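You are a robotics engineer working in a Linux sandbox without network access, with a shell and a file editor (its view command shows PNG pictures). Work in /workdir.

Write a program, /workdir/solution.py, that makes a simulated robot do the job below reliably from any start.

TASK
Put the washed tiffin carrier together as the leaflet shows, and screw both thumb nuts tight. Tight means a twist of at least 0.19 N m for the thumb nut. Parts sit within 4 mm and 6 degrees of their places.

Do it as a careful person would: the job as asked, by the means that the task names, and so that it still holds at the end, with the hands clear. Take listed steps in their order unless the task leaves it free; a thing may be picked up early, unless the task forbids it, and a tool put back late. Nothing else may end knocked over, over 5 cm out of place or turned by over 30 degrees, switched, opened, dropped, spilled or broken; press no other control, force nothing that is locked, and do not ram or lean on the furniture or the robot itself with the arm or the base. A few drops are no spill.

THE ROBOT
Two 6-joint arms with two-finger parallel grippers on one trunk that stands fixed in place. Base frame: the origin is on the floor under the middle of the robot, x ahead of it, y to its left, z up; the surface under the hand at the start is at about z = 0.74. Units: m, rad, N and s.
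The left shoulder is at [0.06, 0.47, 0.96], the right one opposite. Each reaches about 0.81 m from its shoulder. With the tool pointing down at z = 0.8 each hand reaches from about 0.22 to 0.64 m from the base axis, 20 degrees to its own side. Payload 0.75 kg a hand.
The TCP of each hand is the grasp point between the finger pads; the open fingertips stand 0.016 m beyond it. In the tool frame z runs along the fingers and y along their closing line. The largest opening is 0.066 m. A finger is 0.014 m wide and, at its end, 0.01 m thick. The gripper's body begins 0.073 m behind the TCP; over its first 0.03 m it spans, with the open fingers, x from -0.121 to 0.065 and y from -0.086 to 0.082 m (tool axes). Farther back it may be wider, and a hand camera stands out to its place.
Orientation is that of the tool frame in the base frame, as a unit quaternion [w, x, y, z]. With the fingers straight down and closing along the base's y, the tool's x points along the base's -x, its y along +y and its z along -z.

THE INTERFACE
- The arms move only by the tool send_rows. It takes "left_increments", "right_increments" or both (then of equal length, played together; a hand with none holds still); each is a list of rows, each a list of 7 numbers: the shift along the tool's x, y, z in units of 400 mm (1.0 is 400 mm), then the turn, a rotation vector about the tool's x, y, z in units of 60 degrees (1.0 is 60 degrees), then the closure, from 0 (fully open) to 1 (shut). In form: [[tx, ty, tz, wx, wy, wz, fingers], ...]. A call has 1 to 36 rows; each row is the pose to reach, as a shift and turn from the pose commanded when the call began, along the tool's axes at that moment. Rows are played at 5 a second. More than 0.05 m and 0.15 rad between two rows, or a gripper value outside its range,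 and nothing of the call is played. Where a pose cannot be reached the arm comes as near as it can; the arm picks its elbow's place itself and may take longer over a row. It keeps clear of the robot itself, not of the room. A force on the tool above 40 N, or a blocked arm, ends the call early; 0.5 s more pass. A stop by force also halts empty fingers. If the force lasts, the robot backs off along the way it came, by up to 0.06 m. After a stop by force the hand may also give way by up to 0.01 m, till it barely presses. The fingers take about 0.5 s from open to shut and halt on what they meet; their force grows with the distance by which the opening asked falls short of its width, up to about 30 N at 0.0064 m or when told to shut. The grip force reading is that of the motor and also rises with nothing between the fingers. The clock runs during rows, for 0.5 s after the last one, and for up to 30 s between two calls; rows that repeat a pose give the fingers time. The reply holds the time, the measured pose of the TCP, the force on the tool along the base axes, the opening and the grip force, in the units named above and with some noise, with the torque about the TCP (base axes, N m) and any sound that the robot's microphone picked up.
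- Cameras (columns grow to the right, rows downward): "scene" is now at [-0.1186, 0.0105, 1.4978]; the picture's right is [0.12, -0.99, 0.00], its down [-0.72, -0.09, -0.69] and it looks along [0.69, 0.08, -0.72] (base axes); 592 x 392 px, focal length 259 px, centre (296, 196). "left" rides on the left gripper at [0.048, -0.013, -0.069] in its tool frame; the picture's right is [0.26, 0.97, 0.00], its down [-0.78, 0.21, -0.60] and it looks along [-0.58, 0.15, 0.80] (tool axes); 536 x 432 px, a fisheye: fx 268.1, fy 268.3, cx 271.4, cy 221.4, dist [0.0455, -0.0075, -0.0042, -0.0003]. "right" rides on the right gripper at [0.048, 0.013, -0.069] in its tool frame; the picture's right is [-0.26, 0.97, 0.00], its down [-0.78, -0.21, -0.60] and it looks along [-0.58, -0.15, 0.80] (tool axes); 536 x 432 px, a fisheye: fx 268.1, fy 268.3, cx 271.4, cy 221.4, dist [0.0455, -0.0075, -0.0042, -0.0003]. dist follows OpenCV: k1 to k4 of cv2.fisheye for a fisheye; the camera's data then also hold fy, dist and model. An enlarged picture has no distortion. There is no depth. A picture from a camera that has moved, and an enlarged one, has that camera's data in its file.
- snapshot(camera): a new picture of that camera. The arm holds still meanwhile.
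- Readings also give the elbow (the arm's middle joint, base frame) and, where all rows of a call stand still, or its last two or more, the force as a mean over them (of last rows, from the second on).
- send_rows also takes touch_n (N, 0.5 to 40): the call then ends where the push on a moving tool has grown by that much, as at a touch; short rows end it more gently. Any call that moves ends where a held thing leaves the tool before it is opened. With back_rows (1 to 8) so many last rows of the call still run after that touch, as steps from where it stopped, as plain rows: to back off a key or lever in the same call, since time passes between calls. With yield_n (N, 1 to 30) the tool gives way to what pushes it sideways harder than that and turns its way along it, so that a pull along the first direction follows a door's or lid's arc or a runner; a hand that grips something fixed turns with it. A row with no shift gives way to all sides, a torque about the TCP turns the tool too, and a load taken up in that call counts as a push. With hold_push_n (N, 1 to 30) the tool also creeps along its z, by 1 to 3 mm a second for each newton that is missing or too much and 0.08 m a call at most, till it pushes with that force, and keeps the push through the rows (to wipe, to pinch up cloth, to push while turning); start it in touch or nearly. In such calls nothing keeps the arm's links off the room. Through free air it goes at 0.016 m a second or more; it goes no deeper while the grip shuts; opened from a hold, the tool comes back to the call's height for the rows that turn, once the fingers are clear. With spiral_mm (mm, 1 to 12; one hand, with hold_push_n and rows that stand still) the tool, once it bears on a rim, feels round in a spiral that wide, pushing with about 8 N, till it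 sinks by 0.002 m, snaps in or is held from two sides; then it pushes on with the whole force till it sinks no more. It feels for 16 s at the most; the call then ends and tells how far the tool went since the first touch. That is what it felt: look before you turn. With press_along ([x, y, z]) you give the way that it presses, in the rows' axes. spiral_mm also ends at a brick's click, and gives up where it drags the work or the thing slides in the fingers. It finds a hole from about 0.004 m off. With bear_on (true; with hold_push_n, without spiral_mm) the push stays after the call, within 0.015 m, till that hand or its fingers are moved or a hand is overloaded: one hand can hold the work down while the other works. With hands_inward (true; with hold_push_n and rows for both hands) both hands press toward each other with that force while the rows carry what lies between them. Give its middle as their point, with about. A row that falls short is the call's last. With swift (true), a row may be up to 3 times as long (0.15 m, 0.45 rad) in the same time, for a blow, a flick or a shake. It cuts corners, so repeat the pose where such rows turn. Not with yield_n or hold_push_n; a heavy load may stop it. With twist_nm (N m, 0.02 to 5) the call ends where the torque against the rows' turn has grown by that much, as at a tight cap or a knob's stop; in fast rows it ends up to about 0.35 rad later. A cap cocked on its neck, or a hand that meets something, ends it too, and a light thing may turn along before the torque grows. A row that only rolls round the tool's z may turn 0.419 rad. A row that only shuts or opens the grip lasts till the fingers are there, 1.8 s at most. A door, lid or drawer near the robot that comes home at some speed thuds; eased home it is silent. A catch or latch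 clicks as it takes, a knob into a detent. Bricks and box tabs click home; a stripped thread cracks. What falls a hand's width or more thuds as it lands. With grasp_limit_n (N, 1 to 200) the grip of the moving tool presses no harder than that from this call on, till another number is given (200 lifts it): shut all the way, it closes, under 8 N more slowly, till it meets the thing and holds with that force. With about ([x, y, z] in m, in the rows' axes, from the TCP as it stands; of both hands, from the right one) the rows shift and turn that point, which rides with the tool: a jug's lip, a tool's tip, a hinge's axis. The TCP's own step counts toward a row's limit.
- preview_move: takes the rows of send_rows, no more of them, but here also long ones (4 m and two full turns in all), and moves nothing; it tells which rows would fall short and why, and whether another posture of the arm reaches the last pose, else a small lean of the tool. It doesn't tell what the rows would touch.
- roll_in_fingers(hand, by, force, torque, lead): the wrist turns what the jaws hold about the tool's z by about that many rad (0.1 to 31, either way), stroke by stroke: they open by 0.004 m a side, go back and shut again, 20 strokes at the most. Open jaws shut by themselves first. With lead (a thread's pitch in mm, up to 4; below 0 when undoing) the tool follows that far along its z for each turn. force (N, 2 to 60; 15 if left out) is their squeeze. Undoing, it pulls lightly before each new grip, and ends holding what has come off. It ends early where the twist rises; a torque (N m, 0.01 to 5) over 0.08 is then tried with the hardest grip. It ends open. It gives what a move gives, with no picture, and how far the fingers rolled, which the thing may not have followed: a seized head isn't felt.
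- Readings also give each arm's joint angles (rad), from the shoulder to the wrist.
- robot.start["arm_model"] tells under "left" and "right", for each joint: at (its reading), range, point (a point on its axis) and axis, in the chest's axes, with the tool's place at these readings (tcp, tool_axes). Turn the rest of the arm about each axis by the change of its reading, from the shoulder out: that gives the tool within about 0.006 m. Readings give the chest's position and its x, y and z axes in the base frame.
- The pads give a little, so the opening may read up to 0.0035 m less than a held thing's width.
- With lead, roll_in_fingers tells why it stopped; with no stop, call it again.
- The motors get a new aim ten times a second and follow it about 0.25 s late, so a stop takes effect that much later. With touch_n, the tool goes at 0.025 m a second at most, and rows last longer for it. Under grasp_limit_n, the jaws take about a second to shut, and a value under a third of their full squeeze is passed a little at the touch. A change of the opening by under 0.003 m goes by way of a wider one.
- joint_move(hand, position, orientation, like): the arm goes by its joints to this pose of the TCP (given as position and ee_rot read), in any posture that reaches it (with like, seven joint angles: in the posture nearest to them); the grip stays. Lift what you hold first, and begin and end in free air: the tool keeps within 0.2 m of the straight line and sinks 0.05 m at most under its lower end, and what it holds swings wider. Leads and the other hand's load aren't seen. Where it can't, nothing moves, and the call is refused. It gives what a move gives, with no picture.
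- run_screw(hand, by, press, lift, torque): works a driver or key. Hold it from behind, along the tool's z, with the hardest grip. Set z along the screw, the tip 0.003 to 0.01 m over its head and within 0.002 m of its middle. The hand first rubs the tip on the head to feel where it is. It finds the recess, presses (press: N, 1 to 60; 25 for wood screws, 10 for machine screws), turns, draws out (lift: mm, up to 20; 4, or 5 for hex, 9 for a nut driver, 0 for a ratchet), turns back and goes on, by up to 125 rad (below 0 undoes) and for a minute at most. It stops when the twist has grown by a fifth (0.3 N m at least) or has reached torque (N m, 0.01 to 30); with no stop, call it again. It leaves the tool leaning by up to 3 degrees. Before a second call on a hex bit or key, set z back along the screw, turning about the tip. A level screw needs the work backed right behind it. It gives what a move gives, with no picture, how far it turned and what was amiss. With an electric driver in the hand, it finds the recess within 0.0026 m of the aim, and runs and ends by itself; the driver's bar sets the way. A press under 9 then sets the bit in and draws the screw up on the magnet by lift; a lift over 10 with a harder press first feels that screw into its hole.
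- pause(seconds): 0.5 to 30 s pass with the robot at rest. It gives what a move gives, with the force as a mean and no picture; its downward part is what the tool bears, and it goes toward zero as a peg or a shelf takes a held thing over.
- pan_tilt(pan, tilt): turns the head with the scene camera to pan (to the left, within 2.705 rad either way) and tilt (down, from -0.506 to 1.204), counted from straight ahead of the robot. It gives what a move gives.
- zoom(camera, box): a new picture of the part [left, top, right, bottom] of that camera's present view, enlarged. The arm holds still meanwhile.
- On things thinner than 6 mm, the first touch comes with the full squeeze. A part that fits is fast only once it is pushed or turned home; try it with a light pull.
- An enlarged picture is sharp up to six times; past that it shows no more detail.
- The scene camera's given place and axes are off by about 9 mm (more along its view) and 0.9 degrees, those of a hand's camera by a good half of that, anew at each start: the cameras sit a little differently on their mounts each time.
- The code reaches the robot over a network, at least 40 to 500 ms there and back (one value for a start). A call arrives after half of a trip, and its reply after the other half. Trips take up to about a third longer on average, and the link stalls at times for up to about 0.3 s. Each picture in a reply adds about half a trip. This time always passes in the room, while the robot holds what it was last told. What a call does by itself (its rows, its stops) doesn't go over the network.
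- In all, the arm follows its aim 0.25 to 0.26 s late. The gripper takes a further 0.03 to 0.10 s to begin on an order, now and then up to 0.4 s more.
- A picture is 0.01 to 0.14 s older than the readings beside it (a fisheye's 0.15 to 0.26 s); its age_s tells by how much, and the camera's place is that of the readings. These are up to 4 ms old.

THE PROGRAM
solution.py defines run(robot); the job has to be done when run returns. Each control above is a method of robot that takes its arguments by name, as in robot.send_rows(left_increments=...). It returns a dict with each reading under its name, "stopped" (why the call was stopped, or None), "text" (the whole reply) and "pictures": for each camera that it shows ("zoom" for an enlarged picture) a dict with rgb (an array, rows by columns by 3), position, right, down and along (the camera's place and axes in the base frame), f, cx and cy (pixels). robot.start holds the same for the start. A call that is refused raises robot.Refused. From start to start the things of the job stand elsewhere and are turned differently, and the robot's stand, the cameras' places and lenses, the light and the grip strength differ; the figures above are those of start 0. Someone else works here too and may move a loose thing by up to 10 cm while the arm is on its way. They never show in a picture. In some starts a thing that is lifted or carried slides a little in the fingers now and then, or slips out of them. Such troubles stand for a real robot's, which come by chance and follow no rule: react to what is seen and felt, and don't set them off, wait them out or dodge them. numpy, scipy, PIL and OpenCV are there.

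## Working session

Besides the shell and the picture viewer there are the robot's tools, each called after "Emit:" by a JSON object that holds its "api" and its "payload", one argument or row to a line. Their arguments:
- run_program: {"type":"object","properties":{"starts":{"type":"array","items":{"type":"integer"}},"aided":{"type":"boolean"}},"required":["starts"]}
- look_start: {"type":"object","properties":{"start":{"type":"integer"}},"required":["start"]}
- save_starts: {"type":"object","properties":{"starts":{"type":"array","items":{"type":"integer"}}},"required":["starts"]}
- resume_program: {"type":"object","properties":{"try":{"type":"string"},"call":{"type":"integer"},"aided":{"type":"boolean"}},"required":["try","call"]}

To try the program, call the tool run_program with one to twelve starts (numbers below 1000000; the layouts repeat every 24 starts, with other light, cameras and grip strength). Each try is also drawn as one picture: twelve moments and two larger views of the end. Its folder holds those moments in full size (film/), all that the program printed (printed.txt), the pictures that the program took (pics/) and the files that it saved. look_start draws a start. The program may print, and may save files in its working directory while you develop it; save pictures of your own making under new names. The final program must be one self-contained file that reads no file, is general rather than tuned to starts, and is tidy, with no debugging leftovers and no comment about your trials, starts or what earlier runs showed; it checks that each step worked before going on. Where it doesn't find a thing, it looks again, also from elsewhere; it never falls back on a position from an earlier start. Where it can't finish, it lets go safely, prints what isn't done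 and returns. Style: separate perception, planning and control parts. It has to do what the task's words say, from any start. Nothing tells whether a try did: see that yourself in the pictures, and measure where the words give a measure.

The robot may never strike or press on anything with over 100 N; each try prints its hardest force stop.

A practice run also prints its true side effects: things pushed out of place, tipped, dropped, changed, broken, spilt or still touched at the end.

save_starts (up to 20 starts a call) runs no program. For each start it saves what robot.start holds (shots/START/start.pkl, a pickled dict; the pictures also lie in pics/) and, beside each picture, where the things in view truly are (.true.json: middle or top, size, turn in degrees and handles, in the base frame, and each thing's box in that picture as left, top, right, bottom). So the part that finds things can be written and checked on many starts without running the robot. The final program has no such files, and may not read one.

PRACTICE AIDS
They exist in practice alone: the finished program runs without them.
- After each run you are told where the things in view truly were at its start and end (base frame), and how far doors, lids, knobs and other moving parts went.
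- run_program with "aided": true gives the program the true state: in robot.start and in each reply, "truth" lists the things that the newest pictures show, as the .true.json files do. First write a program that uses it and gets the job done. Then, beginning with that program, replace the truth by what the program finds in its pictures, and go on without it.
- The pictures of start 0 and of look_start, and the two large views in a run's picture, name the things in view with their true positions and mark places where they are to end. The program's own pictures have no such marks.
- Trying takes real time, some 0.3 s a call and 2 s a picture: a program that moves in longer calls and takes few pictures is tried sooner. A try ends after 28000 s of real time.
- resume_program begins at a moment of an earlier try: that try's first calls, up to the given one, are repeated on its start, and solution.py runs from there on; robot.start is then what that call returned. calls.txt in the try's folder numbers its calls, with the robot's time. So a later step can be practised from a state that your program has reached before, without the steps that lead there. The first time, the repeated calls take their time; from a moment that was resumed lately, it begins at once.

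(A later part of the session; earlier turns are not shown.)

```bash
cd /workdir; cat dev/p9_job.py
```

```text
from p8_planner import *  #DEV
from contextlib import suppress
from itertools import islice

# ======================================================================================
# Control 2: the steps of the job. Each one checks its result and raises Trouble if it failed.
# ======================================================================================

LOOSE = 34 * MM         # the fingers' opening between two strokes on a nut
SNUG = 22.5 * MM        # the opening asked for while the nut still runs freely
SWEEP = np.pi / 7       # how far they may roll to either side and keep clear of the handle
FOLLOWED = 0.96         # the share of their roll that the nut follows
CLEAR = 170.2 * MM      # the height in the frame of a nut that is well clear of the handle
CLOSE = 168.95 * MM     # and of one that all but touches it
FULL_TWIST = 0.25       # N m at which the turning stops: a third more than what counts as tight
ATTEMPTS = 15


class Strokes:
    """The to and fro of the fingers in one turn of a nut, as wide as the handle and the wrist's range allow.

    A step is the share of the sweep to roll to, the number of its stroke, and the opening.
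    """

    def __init__(self, arm):
        self.arm, self.start = arm, arm.command
        low, high = np.clip(arm.linkage.range[5] + (0.05, -0.05) - arm.joints[5], -SWEEP, SWEEP)
        self.count = int(np.ceil(1.99 * np.pi / max(high - low, 0.2)))
        self.middle, self.share = (low + high) / 2, 0.0

    def play(self, steps, **options):
        """Plays the steps, following the thread down."""
        shares, numbers, openings = np.transpose(steps)
        advances = (numbers + (openings < LOOSE) * (shares + 1) / 2) / self.count * THREAD_PITCH
        rolls = self.middle + shares * np.pi / self.count
        self.arm.play(self.start @ pose(np.outer(advances, EZ), rot(np.outer(rolls, EZ))), 1 - openings / WIDEST, **options)

    @staticmethod
    def new_grip(number, opening):
        """The fingers open, go back and shut on the nut."""
        return [(share, number, LOOSE) for share in (1, 0.35, -0.35, -1, -1)[0 if number else 2:]] + [(-1, number, opening)]

    def spin(self, turns):
        """Turns a nut that runs freely by about so many turns; returns by how many."""
        strokes, steps = max(1, round(turns * self.count / FOLLOWED)), []
        for number in range(strokes):
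            steps += self.new_grip(number, SNUG) + [(share, number, SNUG) for share in (-1 / 3, 1 / 3, 1, 1)]
        self.play(steps + [(share, strokes, LOOSE) for share in (1, 0.5, 0, 0)])
        return strokes * FOLLOWED / self.count

    def wrench(self, turns):
        """Turns the nut slowly and hard, by so many turns at most; tells whether it stood up to the full twist."""
        place = self.arm.reading[:2, 3]
        for number in range(int(np.ceil(turns * self.count))):
            self.play(self.new_grip(number, 0) + [(-1, number, 0)])
            try:
                before = self.arm.joints[5]  #DEV
                self.play([(share, number, 0) for share in np.linspace(-0.75, 1, 8)], twist_nm=FULL_TWIST)
                DEV.stroke(self.arm, number, before, place, '')  #DEV
            except Resistance:
                DEV.stroke(self.arm, number, before, place, 'STOP')  #DEV
                self.arm.fix_command()
                return True
            if norm(self.arm.reading[:2, 3] - place) > 3.5 * MM:     # the fingers begin to walk off the nut
                break
        return False


def is_tight(nut, times=2):
    """Whether the nut stood up to the full twist the last so many times that it was turned."""
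    return sum(nut.held_out[-times:]) == times


class Job:
    def __init__(self, robot):
        self.link, self.scene = Link(robot), Scene()
        DEV.LINK[0], DEV.JOB[0] = self.link, self  #DEV
        self.arms = [Arm(self.link, name) for name in ("left", "right")]
        self.eyes, self.planner = Eyes(self.link, self.scene, self.arms), Planner(self.scene, self.arms)
        self.ready = False

    # ---------------------------------------------------------------- getting about

    def travel(self, arm, tool):
        arm.follow(self.planner.route(arm, arm.joints_for(tool)))

    def park(self, arm):
        if norm(arm.pose[:3, 3] - parking(arm)[:3, 3]) > 0.04:
            self.travel(arm, parking(arm))

    def release(self, arm):
        """Opens the fingers a little and draws them back, as far as the arm's reach allows."""
        arm.grip(min(arm.opening + 0.018, WIDEST), grasp_limit_n=200)
        arm.hold(None)
        path = arm.straight(arm.pose, backed_off(arm.pose))
        arm.follow(path[:max(1, np.cumprod(arm.linkage.room(path) > 0.1).sum())], speed=0.06)

    def lift(self, arm):
        arm.move(shifted(arm.pose, EZ * (LIFT if arm.held.kind is FRAME else clearing_lift(self.scene, arm.held.pose))))

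    def withdraw(self):
        """Gets the hands out of whatever they were doing, empty and clear of everything."""
        for arm in self.arms:
            if arm.command is None:
                arm.fix_command()
            if arm.held and arm.opening < 0.7 * MM:
                arm.held.lose()
                arm.hold(None)
            if self.planner.gaps(arm, 0.02)(arm.joints) < 0.012:
                self.lift(arm) if arm.held else self.release(arm)
        for arm in sorted(self.arms, key=lambda arm: arm.held is not None):
            if arm.held:
                self.check_scene()
                transfer = self.planner.try_transfer(arm.held, self.planner.stopovers(arm.held), most_stops=0)
                self.put_down(transfer) if transfer else self.lower(arm)
            self.park(arm)

    def lower(self, arm):
        """Sets down what the hand holds right where it is, by feel."""
        arm.fix_command()
        drop = apply(arm.held.pose, arm.held.shape.skin)[:, 2].min() - TABLE_TOP
        with suppress(Trouble):
            arm.follow(arm.straight(arm.pose, shifted(arm.pose, -EZ * drop)), touch_n=6)
        arm.fix_command()
        self.release(arm)

    def give_up(self):
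        """Lets go safely, and tells what is not done."""
        for arm in self.arms:
            with suppress(Trouble):
                if arm.held:
                    self.lower(arm)
        with suppress(Trouble):
            if self.ready:
                self.withdraw()
        for item in self.left_undone():
            print("Not done:", item)

    # ---------------------------------------------------------------- looking round

    def get_ready(self):
        """Parks the arms, learns where their cameras sit, and finds the board and the leaflet."""
        for arm in self.arms:
            arm.fix_command()
            self.eyes.find_mount(arm)
            raised = pose(np.r_[arm.reading[:2, 3], parking(arm)[2, 3]], DOWN)
            arm.follow(arm.joints_for(np.array([raised, parking(arm)])))
        for pan in (0.0, 0.15, -0.15):
            self.eyes.face_table(pan)
            self.ready = self.eyes.find_furniture(self.eyes.overview()) > 0.4
            if self.ready:
                return
        raise Trouble("the board and the leaflet were not found")

    def check_scene(self):
        """Finds anew the stack, and all that the head can see of the loose parts."""
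        scene, overview, held = self.scene, self.eyes.overview(), [arm.held for arm in self.arms]
        if scene.tins[0].seated:
            self.eyes.find_stack(overview)
        for part in scene.sequence() if scene.frame.pose is not None else ():
            if not (part.seated or part.seat is None or part in held) and (part.pose is None or scene.over_frame(part.pose)):
                self.eyes.find_on_frame(part)
            if not part.seated and part.kind is not NUT:
                break
        stack = [part for part in scene.sequence() if part.pose is not None and part not in held and scene.over_frame(part.pose)]
        loose = [part for part in scene.parts if part not in held + stack + [scene.frame] * bool(stack)]
        self.eyes.search(overview, [part for part in loose if part.pose is None or in_sight(overview, part, scene.solids(part))],
                         scene.work_area())
        DEV.show(overview, [scene.board] + scene.solids(scene.trunk), [scene.trunk], 'survey')  #DEV

    def survey(self):
        """Finds the parts, with the hands' cameras where the head fails, and reads the leaflet."""
        scene, eyes = self.scene, self.eyes
        missing = lambda: [part for part in scene.parts if part.pose is None]
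        self.check_scene()
        for arm in self.arms:
            for lookout in lookouts(arm)[:2] if not arm.error.postures else ():
                self.look_from(arm, lookout, missing())
            self.park(arm)
        for poses in zip(*map(lookouts, self.arms)):
            for arm, lookout in zip(self.arms, poses):
                if missing():
                    self.look_from(arm, lookout, missing())
                    self.park(arm)
        if missing():
            scene.side_margin = min(scene.side_margin + 0.08, 0.35)
        for nut in scene.nuts:
            if nut.pose is not None and not nut.seated and (tilt_of(nut.pose) > 0 or scene.on_rim(nut)):
                self.look_closely(nut)
        if scene.lid.seat is None and all(tin.pose is not None for tin in scene.tins):
            self.read_leaflet()
        if scene.lid.seat is None or scene.frame.pose is None:
            raise Trouble("the frame and the tins were not all found")

    def look_from(self, arm, lookout, parts):
        try:
            self.travel(arm, lookout)
        except Trouble:
            if arm.command is None:
                raise
            return
        self.eyes.observe([arm])
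        if parts:
            self.eyes.search(self.eyes.hand_view(arm), parts, self.scene.work_area())

    def look_closely(self, nut):
        """Makes sure how a nut lies that seems tipped over or may be propped on the board's rim."""
        arm, tool = self.planner.viewpoint(nut)
        self.travel(arm, tool)
        self.eyes.examine(arm, nut)
        self.park(arm)

    def read_leaflet(self):
        scene, eyes = self.scene, self.eyes
        order = stacking_order(eyes.close_up([scene.leaflet]), scene.leaflet, scene.tins)
        for arm in self.arms:
            if order is None:
                self.look_from(arm, lookouts(arm)[0], [])
                order = stacking_order(eyes.close_up([scene.leaflet], eyes.hand_view(arm)), scene.leaflet, scene.tins)
                self.park(arm)
        if order is None:
            raise Trouble("the order of the tins could not be read from the leaflet")
        scene.set_order(order)

    # ---------------------------------------------------------------- moving parts

    def place_frame(self):
        """Stands the frame where both hands can work on it."""
        frame = self.scene.frame
        for station in islice(self.planner.stations(), 0, 60, 6):
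            self.make_room(station)
            step = difference(station, frame.pose)
            if norm(step[:3]) < 0.01 and norm(step[3:]) < 5 * DEG:
                return
            if self.planner.try_transfer(frame, station[None]):
                self.bring(frame, lambda: station[None])
                return self.make_room(frame.pose)
        raise Trouble("there is no place for the frame that both hands reach")

    def make_room(self, station):
        """Puts aside the small parts that would be hard to get at beside a stack on this station."""
        with self.scene.foreseen(station, self.scene.nuts[0]):
            self.planner.share_rods()
        for part in [*self.scene.nuts, self.scene.handle]:
            if part.pose is not None and len(places := self.planner.waiting_places(part, station)):
                DEV.log('===== aside', part.name); DEV.checkpoint(self)  #DEV
                self.bring(part, lambda: places)

    def bring(self, part, goals, seats=False):
        """Brings the part to one of the poses that goals() gives, with new grips on the way if need be."""
        for _ in range(4):
            self.take(part, lambda: self.planner.transfer(part, goals(), seats))
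            transfer = self.planner.transfer(part, goals(), seats)
            self.put_on(transfer) if transfer.seats else self.put_down(transfer)
            self.planner.failed.pop()
            if transfer.seats or np.abs(goals() - transfer.goal).max((1, 2)).min() < 1e-6:
                self.planner.failed.clear()
                return
        raise Trouble(f"no good grip on the {part.name} came about")

    def approach(self, part, plan):
        """Brings the open hand before the part; the plan is made anew if the part lies otherwise than thought."""
        for _ in range(4):
            transfer, thought = plan(), part.pose
            arm, hover = transfer.arm, lambda: backed_off(part.pose @ transfer.grasp)
            self.park(self.planner.other(arm))
            arm.grip(transfer.opening)
            self.travel(arm, hover())
            if not self.eyes.examine(arm, part):
                raise Trouble(f"the {part.name} is not where it was")
            if part.kind.round and part.pose[:3, 2] @ thought[:3, 2] > np.cos(12 * DEG):
                part.pose = pose(part.pose[:3, 3], rot(cross(thought[:3, 2], part.pose[:3, 2])) @ thought[:3, :3])
            change = difference(part.pose, thought)
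            if norm(change[:3]) < 0.02 and norm(change[3:]) < 12 * DEG:
                if norm(change[:3]) > 0.006:
                    arm.move(hover())
                    self.eyes.observe([arm], [part])
                return transfer
        raise Trouble(f"the {part.name} was not seen for certain")

    def take(self, part, plan):
        transfer = self.approach(part, plan)
        arm, tool = transfer.arm, part.pose @ transfer.grasp
        self.planner.failed.append((arm, transfer.grasp))
        arm.move(backed_off(tool, 0.035), tool)
        DEV.log('at grasp', DEV.fmt(difference(arm.pose, tool)))  #DEV
        arm.grip(0)
        DEV.log('gripped', arm.opening, self.link.readings[arm.name + '_finger_force'], DEV.fmt(difference(arm.pose, tool)))  #DEV
        arm.hold(part)
        if arm.opening < 0.7 * MM:
            raise Trouble(f"the fingers missed the {part.name}")
        self.lift(arm)
        fit = self.eyes.observe([arm], [part], head=True)[0]
        DEV.log('in hand', arm.opening, DEV.fmt(difference(arm.in_hand, inverse(transfer.grasp)))); DEV.truth(part.name, near=part.pose)  #DEV
        if fit < GOOD_FIT - 0.1:
            raise Trouble(f"the {part.name} did not come with the hand")

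    def put_down(self, transfer):
        arm, part = transfer.arm, transfer.arm.held
        tool = lambda height: shifted(transfer.goal, EZ * height) @ inverse(arm.in_hand)
        self.travel(arm, tool(LIFT))
        self.eyes.observe([arm], [part], head=True)
        arm.move(tool(0.015), shifted(self.planner.off_the_table(arm, tool(0)), -EZ * 2 * MM), speed=0.04)
        self.release(arm)
        part.pose = transfer.goal
        self.scene.side_margin = max(self.scene.side_margin, STRAY - self.scene.board_margin(part.pose[:3, 3]))
        fit = self.eyes.observe([arm], [part], head=True)[0]
        DEV.log('put down', '%.2f' % fit, DEV.fmt(difference(part.pose, transfer.goal))); DEV.truth(part.name, near=part.pose)  #DEV
        if fit < GOOD_FIT:
            raise Trouble(f"the {part.name} did not stay where it was put")

    def put_on(self, transfer):
        """Threads the part on to the rods, or lays it between them, while the other hand's camera watches."""
        arm, part, scene, frame = transfer.arm, transfer.arm.held, self.scene, self.scene.frame
        seat, watcher = inverse(frame.pose) @ transfer.goal, self.planner.other(arm)
        tool = lambda height: frame.pose @ shifted(seat, EZ * height) @ inverse(arm.in_hand)
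        holes = np.outer((1, -1), EX * ROD_X * (not part.kind.round)) + EZ * LUG_LOW * (part.kind is TIN)
        mouth = 0.012 if part.kind is LID else ROD_TOP - seat[2, 3] - holes[0, 2]       # where the holes meet the rods
        entered = max(mouth - 0.01, -0.001)

        def look():
            """How far the holes are off sideways, and how high over its seat the part is."""
            fits = self.eyes.observe([arm, watcher], [part, frame], head=True)
            off = apply(inverse(frame.pose @ seat) @ part.pose, holes) - holes
            DEV.log('look', DEV.fmt(difference(inverse(frame.pose @ seat) @ part.pose, pose())), 'miss %.1f' % (np.linalg.norm(off[:, :2], axis=1).max() * 1000), 'mouth %.0f' % (mouth * 1000), np.round(fits, 2))  #DEV
            if fits[0] < GOOD_FIT - 0.1 or fits[1] < GOOD_FIT:
                raise Trouble(f"the {part.name} or the frame is not where it should be")
            return np.linalg.norm(off[:, :2], axis=1).max(), off[:, 2].max()

        self.travel(arm, tool(clearing_lift(scene, transfer.goal)))
        self.travel(watcher, self.planner.watching_pose(watcher, apply(frame.pose @ seat, holes + EZ * mouth)))
        look()
        for _ in range(8):
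            arm.move(tool(mouth + 0.02), tool(mouth + 0.007), speed=0.04)
            if look()[0] > 2.5 * MM:
                continue
            arm.move(tool(mouth + 0.003), tool(entered), speed=0.03)
            DEV.log('peck', DEV.fmt(difference(inverse(frame.pose @ seat) @ part.pose, pose())))  #DEV
            if part.kind is NUT and scene.off_seat(part)[0][2] > mouth - 3 * MM:
                arm.feel_for_hole()
                DEV.log('spiral', self.link.readings.get(f'the {arm.name} tool went since the first touch'))  #DEV
            if look()[1] < mouth - 4 * MM:
                break
        else:
            raise Trouble(f"the {part.name} did not go on to the rods")
        if entered > 0:
            arm.move(tool(-0.004), speed=0.05)
        self.release(arm)
        part.pose = frame.pose @ seat
        look()
        DEV.truth(part.name, near=part.pose); DEV.truth('frame')  #DEV
        part.seated = scene.sits_right(part)
        if not part.seated:
            raise Trouble(f"the {part.name} does not sit right")

    # ---------------------------------------------------------------- screwing

    def see_stack(self, arms, nut):
        fits = self.eyes.observe(arms, [nut, self.scene.handle], head=True)
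        DEV.log('stack', np.round(fits, 2), 'nut z %.1f' % ((inverse(self.scene.frame.pose) @ nut.pose)[2, 3] * 1000)); DEV.truth('nut', near=nut.pose); DEV.truth('frame')  #DEV
        if min(fits) < GOOD_FIT - 0.1:
            raise Trouble("the carrier or its nut is not where it was")

    def reach_nut(self, arm, nut, lean=0.0, watchers=()):
        """Sets the open fingers round a nut that sits on its rod."""
        tool = lambda: self.planner.nut_tool(nut, lean)
        if norm(difference(tool(), arm.pose)[:3]) > 0.012:
            arm.grip(LOOSE + 6 * MM)
            self.travel(arm, backed_off(tool(), OVER_NUT))
            self.see_stack([arm, *watchers], nut)
            arm.move(backed_off(tool(), 0.025), tool(), speed=0.04)
        for _ in range(3):
            self.see_stack([arm, *watchers], nut)
            step = difference(tool(), arm.pose)
            DEV.log('at nut', DEV.fmt(-step))  #DEV
            if norm(step[:3]) < 1.5 * MM and norm(step[3:]) < 2 * DEG:
                return
            arm.move(tool(), speed=0.02)
            if norm(step[:3]) < 4 * MM:
                return

    def run_down(self, nut, height):
        """Screws the nut down to this height in the frame, with a light grip."""
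        turns_left = lambda: (nut.seat[2, 3] - height) / THREAD_PITCH
        if turns_left() < 0.1:
            return
        arm = self.planner.arm_for(nut)
        watcher = self.planner.other(arm)
        self.travel(watcher, self.planner.watching_pose(watcher, nut.pose[None, :3, 3]))
        while turns_left() >= 0.1:
            self.reach_nut(arm, nut, watchers=[watcher])
            nut.seat[2, 3] -= THREAD_PITCH * Strokes(arm).spin(turns_left() if turns_left() < 1.5 else FOLLOWED)
        self.release(arm)
        self.check_height(nut, [arm, watcher])

    def check_height(self, nut, arms):
        self.see_stack(arms, nut)
        if (lag := self.scene.off_seat(nut)[0][2]) > 2 * MM:
            nut.seat[2, 3], nut.held_out = min(nut.seat[2, 3] + lag, THREAD_START), []
            raise Trouble("the nut has not gone down its rod")

    def tighten(self, nut, other):
        """Turns the nut hard, while the other hand steadies the carrier by the other nut.

        Till that one bears as well, it gets a part of a turn only, or it would lever the handle up.
        """
        arm, steadier = self.planner.arm_for(nut), self.planner.arm_for(other)
        self.travel(arm, backed_off(self.planner.nut_tool(nut), OVER_NUT))
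        self.reach_nut(steadier, other, STEADY_LEAN)
        steadier.grip(0, grasp_limit_n=8)
        self.reach_nut(arm, nut)
        nut.held_out.append(Strokes(arm).wrench(1 if is_tight(other, times=1) else 0.25))
        arm.grip(LOOSE)
        arm.move(self.planner.nut_tool(nut))
        self.release(arm)
        self.release(steadier)
        self.check_height(nut, [arm, steadier])

    # ---------------------------------------------------------------- the whole

    def assemble(self):
        """Takes the steps that are still open, in the leaflet's order."""
        scene = self.scene
        if not scene.tins[0].seated:
            DEV.log('===== frame'); DEV.checkpoint(self)  #DEV
            self.place_frame()
        for part in scene.sequence():
            if part.pose is None:
                raise Trouble(f"a {part.name} was not found")
            if not part.seated:
                DEV.log('=====', part.name); DEV.checkpoint(self)  #DEV
                if part.kind is NUT:
                    self.planner.share_rods()
                self.bring(part, lambda: seat_poses(scene, part), seats=True)
            if part.kind is NUT:
                self.run_down(part, CLOSE if all(nut.seated for nut in scene.nuts) else CLEAR)
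        self.run_down(scene.nuts[0], CLOSE)
        while not all(map(is_tight, scene.nuts)):
            nut, other = sorted(scene.nuts, key=lambda nut: len(nut.held_out))
            if len(nut.held_out) == 8:
                raise Trouble("the nuts do not come tight")
            DEV.log('===== tighten'); DEV.checkpoint(self)  #DEV
            self.tighten(nut, other)

    def left_undone(self):
        return ([f"a {part.name} is not in its place" for part in self.scene.parts if part.kind is not FRAME and not part.seated] +
                ["a nut is not tight" for nut in self.scene.nuts if not is_tight(nut)])


def run(robot):
    robot = DEV.Recorder(robot)  #DEV
    work(Job(robot))
    DEV.probe(globals())  #DEV


def work(job):
    """Looks, does what is still to do and looks again, till all is done or the attempts are used up."""
    for _ in range(ATTEMPTS):
        try:
            job.withdraw() if job.ready else job.get_ready()
            job.survey()
            if not job.left_undone():
                return
            job.assemble()
        except Trouble as trouble:
            print("Trouble:", trouble)
            DEV.log('TROUBLE', trouble); DEV.troubled()  #DEV
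    job.give_up()
```

```bash
cd /workdir; cat dev/p5_arm.py; cat dev/sol_dev.py; cat dev/mock.py; cat tmp/mock/t.py; cat dev/build.py
```

```text
from p3_parts import *  #DEV
from p4_linkage import *  #DEV
from scipy.spatial.distance import cdist

# ======================================================================================
# Control 1: one arm. It learns from its camera where its tool truly is, and leads its
# soft joints by as much as weight and friction hold them back.
# ======================================================================================


class Trouble(Exception):
    """A step did not work out."""


class Resistance(Trouble):
    """A turn was ended by the twist at which it was to stop."""


class Link:
    """The robot's controls, with the newest readings."""

    def __init__(self, robot):
        self.robot, self.readings = robot, dict(robot.start)

    def call(self, control, **arguments):
        try:
            reply = getattr(self.robot, control)(**arguments)
        except self.robot.Refused as refusal:
            raise Trouble(f"{control} was refused: {refusal}")
        self.readings.update(reply)
        self.calls = getattr(self, 'calls', 0) + 1  #DEV
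        return reply


class ReadingError:
    """The nudge from the tool's read pose to its true one, as a Gaussian process over the postures."""

    DEVIATIONS = np.r_[[1.2 * DEG] * 3, [2.5 * DEG] * 3,           # offsets of the joints
                       0.15 * DEG, 0.15 * DEG, 1.5 * DEG,          # their give under weight, per N m
                       0.01, 0.01, 0.004, 0.2 * DEG, 0.2 * DEG, DEG,   # offset of the scene camera's frame
                       [MM] * 3, [0.3 * DEG] * 3]                  # error left in the hand camera's mount
    LOCAL = np.diag(np.r_[[1.2 * MM] * 3, [0.3 * DEG] * 3] ** 2)

    def __init__(self, linkage):
        self.linkage = linkage
        self.postures, self.rows, self.errors, self.noises = [], [], [], []
        self.load = 0.0
        self.weights = np.zeros(len(self.DEVIATIONS))

    def features(self, q):
        jacobian, tool = self.linkage.jacobian(q), self.linkage.tool(q)
        rigid = np.tile(np.eye(6), q.shape[:-1] + (1, 1))
        rigid[..., :3, 3:] = np.swapaxes(cross(np.eye(3), tool[..., None, :3, 3]), -1, -2)
        own = np.zeros_like(rigid)
        own[..., :3, :3] = own[..., 3:, 3:] = tool[..., :3, :3]
        give = (jacobian * self.linkage.weight(q, self.load)[..., None, :])[..., [1, 2, 4]]
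        return np.concatenate([jacobian, give, rigid, own], -1) * self.DEVIATIONS

    def _kinship(self, postures):
        return np.exp(-cdist(postures, self.postures) / 0.6)

    def _local(self, postures):
        return np.kron(self._kinship(postures), self.LOCAL)

    def learn(self, q, error, noise):
        self.postures.append(q), self.rows.extend(self.features(q)), self.errors.extend(error), self.noises.append(noise)
        rows = np.array(self.rows)
        self._inverse = np.linalg.inv(rows @ rows.T + self._local(np.array(self.postures)) + block_diag(*self.noises))
        self._pulls = self._inverse @ self.errors
        self.weights = rows.T @ self._pulls

    def at(self, q):
        """The expected nudge for each of the postures."""
        nudge = self.features(q) @ self.weights
        if self.postures:
            nudge += (self._kinship(q.reshape(-1, 6)) @ self._pulls.reshape(-1, 6) @ self.LOCAL).reshape(q.shape)
        return nudge

    def covariance(self, q):
        rows = self.features(q)
        prior = rows @ rows.T + self.LOCAL
        if not self.postures:
            return prior
        between = rows @ np.array(self.rows).T + self._local(q[None])
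        return prior - between @ self._inverse @ between.T


class Arm:
    SAG = np.array([0, 2.9, 3.0, 11, 10, 0]) * 1e-3                # rad per N m of weight
    FRICTION = np.array([5.2, 3.0, 3.0, 2.5, 2.2, 4.8]) * 1e-3     # rad
    LOAD_FRICTION = np.array([0, 1.4, 1.6, 2.5, 0, 0]) * 1e-3      # rad per N m of weight

    def __init__(self, link, name):
        self.link, self.name, self.side = link, name, 1 if name == "left" else -1
        self.linkage = Linkage(link.readings["arm_model"][name], link.readings["chest position"])
        self.error = ReadingError(self.linkage)
        self.given_mount = self.mount = inverse(self.reading) @ View(link.readings["pictures"][name]).given
        self.command, self.closure = None, 0.0      # the command is None while it is not known
        self.held, self.in_hand = None, None

    @property
    def reading(self):
        w, x, y, z = self.link.readings[self.name + "_ee_rot"]
        return pose(self.link.readings[self.name + "_position"], Rotation.from_quat([x, y, z, w]).as_matrix())

    @property
    def opening(self):
        return max(0.0, self.link.readings[self.name + "_gripper_width"])

    twist = property(lambda self: -float(self.reading[:3, 2] @ self.link.readings[self.name + "_wrist_torque"]))  #DEV
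    @property
    def joints(self):
        return self.linkage.joints(self.reading)

    @property
    def pose(self):
        return self.pose_at(self.joints)

    def pose_at(self, q):
        """Where the tool truly is at these joint readings."""
        return nudged(self.linkage.tool(q), self.error.at(q))

    def joints_for(self, goal):
        """The joint readings at which the tool truly is at the goal."""
        q = self.linkage.joints(goal)
        for _ in range(2):
            q = self.linkage.joints(nudged(goal, -self.error.at(q)))
        return q

    def hand(self, opening=None):
        return hand_shape(round((self.opening if opening is None else opening) / MM), self.side)

    def solids(self, q=None, opening=None):
        """The hand, the forearm and the upper arm in the present posture, or in any number of others."""
        q = np.atleast_2d(self.joints if q is None else q)
        elbow, wrist, _, axes = self.linkage.chain(q)
        links = [pose(elbow, axes_from(axes[:, 1], unit(end - elbow))) for end in (wrist, self.linkage.shoulder)]
        return [Node(place, self.hand(opening)) for place in self.pose_at(q)] + [Node(place, LINK) for place in np.concatenate(links)]

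    def trunk_room(self, q, opening=None):
        """How far the hand stays outside the zone round the trunk, which the robot keeps it out of by its readings."""
        tools = self.linkage.tool(q)
        x, _, z = np.moveaxis(tools[..., :3, :3] @ self.hand(opening).skin.T + tools[..., :3, 3:], -2, 0)
        return np.hypot(np.maximum(x - TRUNK_FRONT, 0), np.maximum(z - TRUNK_TOP, 0)).min() - 10 * MM

    def fix_command(self):
        """Makes the commanded pose known exactly, by commanding outright the one that holds the arm where it is."""
        q = self.joints
        self.command = self.linkage.tool(q + self.SAG * self.linkage.weight(q, self.error.load))
        x, y, z, w = Rotation.from_matrix(self.command[:3, :3]).as_quat().tolist()
        self.link.call("joint_move", hand=self.name, position=self.command[:3, 3].tolist(), orientation=[w, x, y, z],
                       like=list(self.link.readings[self.name + "_joint angles"]))

    def play(self, commands, closures=None, **options):
        """Sends the poses as rows, with the present closure unless one is given for each."""
        closures = np.full(len(commands), self.closure) if closures is None else np.array(closures, float)
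        for chunk in np.array_split(np.arange(len(commands)), 1 + (len(commands) - 1) // 36):
            relative = inverse(self.command) @ commands[chunk]
            rows = np.c_[relative[:, :3, 3] / 0.4, rotvec(relative) / (60 * DEG), closures[chunk]]
            reply = self.link.call("send_rows", **{self.name + "_increments": rows.tolist()}, **options)
            self.command, self.closure = commands[chunk[-1]], closures[chunk[-1]]
            if self.held:
                self.held.pose = self.pose @ self.in_hand
            if hindrance := reply["stopped"] or next((key for key in reply if "out of reach" in key), None):
                self.command = None
                raise (Resistance if "torque grew" in hindrance else Trouble)(f"the {self.name} arm was stopped: {hindrance}")

    def follow(self, path, speed=0.16, **options):
        """Runs from the present posture through the postures of the path, and eases in at its end."""
        path = np.r_[self.joints[None], path]
        path = resampled(path, np.abs(np.diff(path, axis=0)).max(1) / 0.02)
        tools = self.linkage.tool(path)
        steps = difference(tools[1:], tools[:-1])
        lengths = np.maximum(np.linalg.norm(steps[:, :3], axis=1) / (0.2 * speed), np.linalg.norm(steps[:, 3:], axis=1) / 0.11)
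        rows = resampled(path, lengths, ease=True)[1:]
        moves = np.diff(np.r_[path[:1], rows], axis=0)
        sliding = np.sign(moves) * (np.abs(rows - path[0]).max(0) > 0.0008)
        rows, sliding = np.r_[rows, rows[-1:], rows[-1:]], np.r_[sliding, sliding[-1:], np.zeros((1, 6))]
        weight = self.linkage.weight(rows, self.error.load)
        leads = self.SAG * weight + sliding * (self.FRICTION + self.LOAD_FRICTION * np.abs(weight))
        self.play(self.linkage.tool(rows + leads), **options)

    def straight(self, start, goal):
        """The postures along a straight line between two poses."""
        step = difference(goal, start)
        count = int(max(norm(step[:3]) / 0.01, norm(step[3:]) / 0.1)) + 1
        return self.joints_for(nudged(start, np.outer(np.arange(1, count + 1) / count, step)))

    def move(self, *goals, speed=0.06):
        path = np.concatenate([self.straight(*leg) for leg in zip((self.pose,) + goals, goals)])
        if self.linkage.room(path).min() < 0:
            raise Trouble(f"the {self.name} arm cannot reach that far")
        self.follow(path, speed)

    def grip(self, opening, **options):
        self.closure = float(np.clip(1 - opening / WIDEST, 0, 1))
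        self.play(np.array([self.command] * 2), **options)

    def feel_for_hole(self):
        """Presses what the hand holds straight down and feels round till it sinks."""
        self.link.call("send_rows", **{self.name + "_increments": [[0, 0, 0, 0, 0, 0, self.closure]] * 4},
                       hold_push_n=4, spiral_mm=5, press_along=(-self.command[2, :3]).tolist())
        self.fix_command()
        self.held.pose = self.pose @ self.in_hand

    def hold(self, part):
        """Notes that the hand now carries the part, or nothing."""
        self.error.load = part.kind.mass if part else 0.0
        self.held, self.in_hand = part, part and inverse(self.pose) @ part.pose


def resampled(path, lengths, ease=False):
    """Points along a path whose legs have these lengths, at most one unit apart."""
    along = np.r_[0, np.cumsum(lengths + 1e-9)]
    if ease:
        count = int(along[-1]) + 4
        pace = np.minimum(1, np.minimum(0.45 * np.arange(1, count + 1), 0.3 * np.arange(count, 0, -1) - 0.15))
        marks = np.r_[0, np.cumsum(pace)] / pace.sum() * along[-1]
    else:
        marks = np.union1d(along, np.arange(along[-1]))
    return np.stack([np.interp(marks, along, values) for values in path.T], 1)
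import sys,os; os.environ['OMP_NUM_THREADS']=os.environ['OPENBLAS_NUM_THREADS']='1'; sys.path.insert(0,'/workdir/dev')
from p9_job import *
"""A kinematic stand-in for the robot from a saved state on, with a simple nut model; no pictures."""
import pickle,numpy as np,devtools as D
from p9_job import *
class Mock:
    class Refused(Exception): pass
    def __init__(s,folder,call,seat=(6.1,6.1),count=(5.4,5.4),slope=3.0):
        R=D.Replay('/workdir/runs/'+folder,first=call); s.start=R.start; s.r=dict(R.start); s.cmd={}; s.clos={'left':0,'right':0}; s.n=0; s.t=0
        s.seat=dict(zip(('left','right'),seat)); s.count=dict(zip(('left','right'),count)); s.slope=slope; s.truth=[dict(t) for t in s.r['truth']]; s.job=None
    def set(s,h,T,tw=0):
        x,y,z,w=Rotation.from_matrix(T[:3,:3]).as_quat(); s.r[h+'_position']=list(T[:3,3]); s.r[h+'_ee_rot']=[w,x,y,z]; s.r[h+'_wrist_torque']=list(-T[:3,2]*tw)
    def reply(s):
        s.n+=1; s.t+=0.8; fr=[t for t in s.truth if t['name']=='carrier frame'][0]
        for t in s.truth:
            if t['name']=='thumb nut': t['yaw']=-360*s.count['left' if t['centre'][1]>fr['centre'][1] else 'right']
        return dict(s.r,stopped=None,text='a\nb',truth=s.truth,time_s=s.t,pictures={})
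    def actual(s,h,T):
        a=s.job.arms[h=='right']; q=a.linkage.joints(T); return a.linkage.tool(q-a.SAG*a.linkage.weight(q,0))
    def joint_move(s,hand,position,orientation,like):
        w,x,y,z=orientation; s.cmd[hand]=pose(position,Rotation.from_quat([x,y,z,w]).as_matrix()); s.set(hand,s.actual(hand,s.cmd[hand])); return s.reply()
    def roll_in_fingers(s,**k): return s.reply()
    def pause(s,**k): return s.reply()
    def send_rows(s,**k):
        h='left' if 'left_increments' in k else 'right'; rows=np.array(k[h+'_increments']); assert len(rows)<=36 and (rows[:,6]>=0).all() and (rows[:,6]<=1).all()
        c0=s.cmd.get(h); c0=s.job.arms[h=='right'].command if c0 is None else c0
        C=c0@pose(rows[:,:3]*0.4,rot(rows[:,3:6]*60*DEG)); prev=c0; tw=0
        for T,cl in zip(C,rows[:,6]):
            d=inverse(prev)@T; rv=rotvec(d); assert norm(d[:3,3])<0.05 and (norm(rv)<0.15 or (norm(rv[:2])<1e-3 and norm(rv)<0.419)),(rv,d[:3,3]); prev=T
            if abs(rv[2])>1e-3: tw=0.08*np.sign(rv[2])
            if cl>0.63 and s.clos[h]>0.63 and abs(rv[2])>1e-3:
                most=0.4 if cl>0.9 else 0.12; new=min(s.count[h]+0.96*rv[2]/2/np.pi,max(s.count[h],s.seat[h]+most/s.slope))
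                tw+=np.sign(rv[2])*min(most,0.02+s.slope*max(0,new-s.seat[h])); s.count[h]=new
            s.clos[h]=cl
        s.t+=0.2*len(rows); s.cmd[h]=C[-1]; s.set(h,s.actual(h,C[-1]),tw); s.r[h+'_gripper_width']=max((1-rows[-1,6])*0.066,0.025); return s.reply()
def make(JobClass,Rec,folder,call,**k):
    M=Mock(folder,call,**k); job=JobClass(Rec(M)); M.job=job; D.restore(job,pickle.load(open(f'/workdir/runs/{folder}/state{call}.pkl','rb'))); job.ready=True
    job.eyes.observe=lambda arms,parts=(),**k:[1.0]*len(parts); job.check_scene=lambda:None; job.survey=lambda:None; D.SHOW[0]=False
    return job,M
import sys; sys.path.insert(0,'/workdir/dev')
import x_cycle as X, mock
job,M=mock.make(X.X,X.Rec,'032_start77',445)
X.CNT.clear(); X.track(M.reply()); 
for v in X.CNT.values(): v['total']=5.4
X.X=lambda r:job; X.Rec=lambda r:None
X.run(None); print(M.n,M.t)
"""Joins dev/p1..p9 into one tidy file."""
import glob,re,sys,ast
imports=[]; body=[]
for f in sorted(glob.glob('/workdir/dev/p[1-9]_*.py')):
    L=[l.rstrip() for l in open(f) if '#DEV' not in l]
    imports+=[l for l in L if re.match(r'(import|from) ',l)]
    body.append('\n'.join(l for l in L if not re.match(r'(import|from) ',l)).strip())
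froms={}; plain=set()
for l in imports:
    m=re.match(r'from (\S+) import (.*)',l)
    if m: froms.setdefault(m[1],set()).update(x.strip() for x in m[2].split(','))
    else: plain.add(l)
line=lambda k:f"from {k} import {', '.join(sorted(froms[k]))}"
head=[line(k) for k in sorted(froms) if not k.startswith('scipy')]+['']+sorted(plain)+[line(k) for k in sorted(froms) if k.startswith('scipy')]
text=open('/workdir/dev/header.txt').read()+'\n'.join(head)+'\n\n'+'\n\n\n'.join(body)+'\n'
text=re.sub(r'\n{4,}','\n\n\n',text)
ast.parse(text); assert 'DEV' not in text.replace('DEVIATIONS','')
out=sys.argv[1] if len(sys.argv)>1 else '/workdir/solution.py'
open(out,'w').write(text); print(out,len(text.splitlines()),'lines, longest',max(map(len,text.splitlines())))
```

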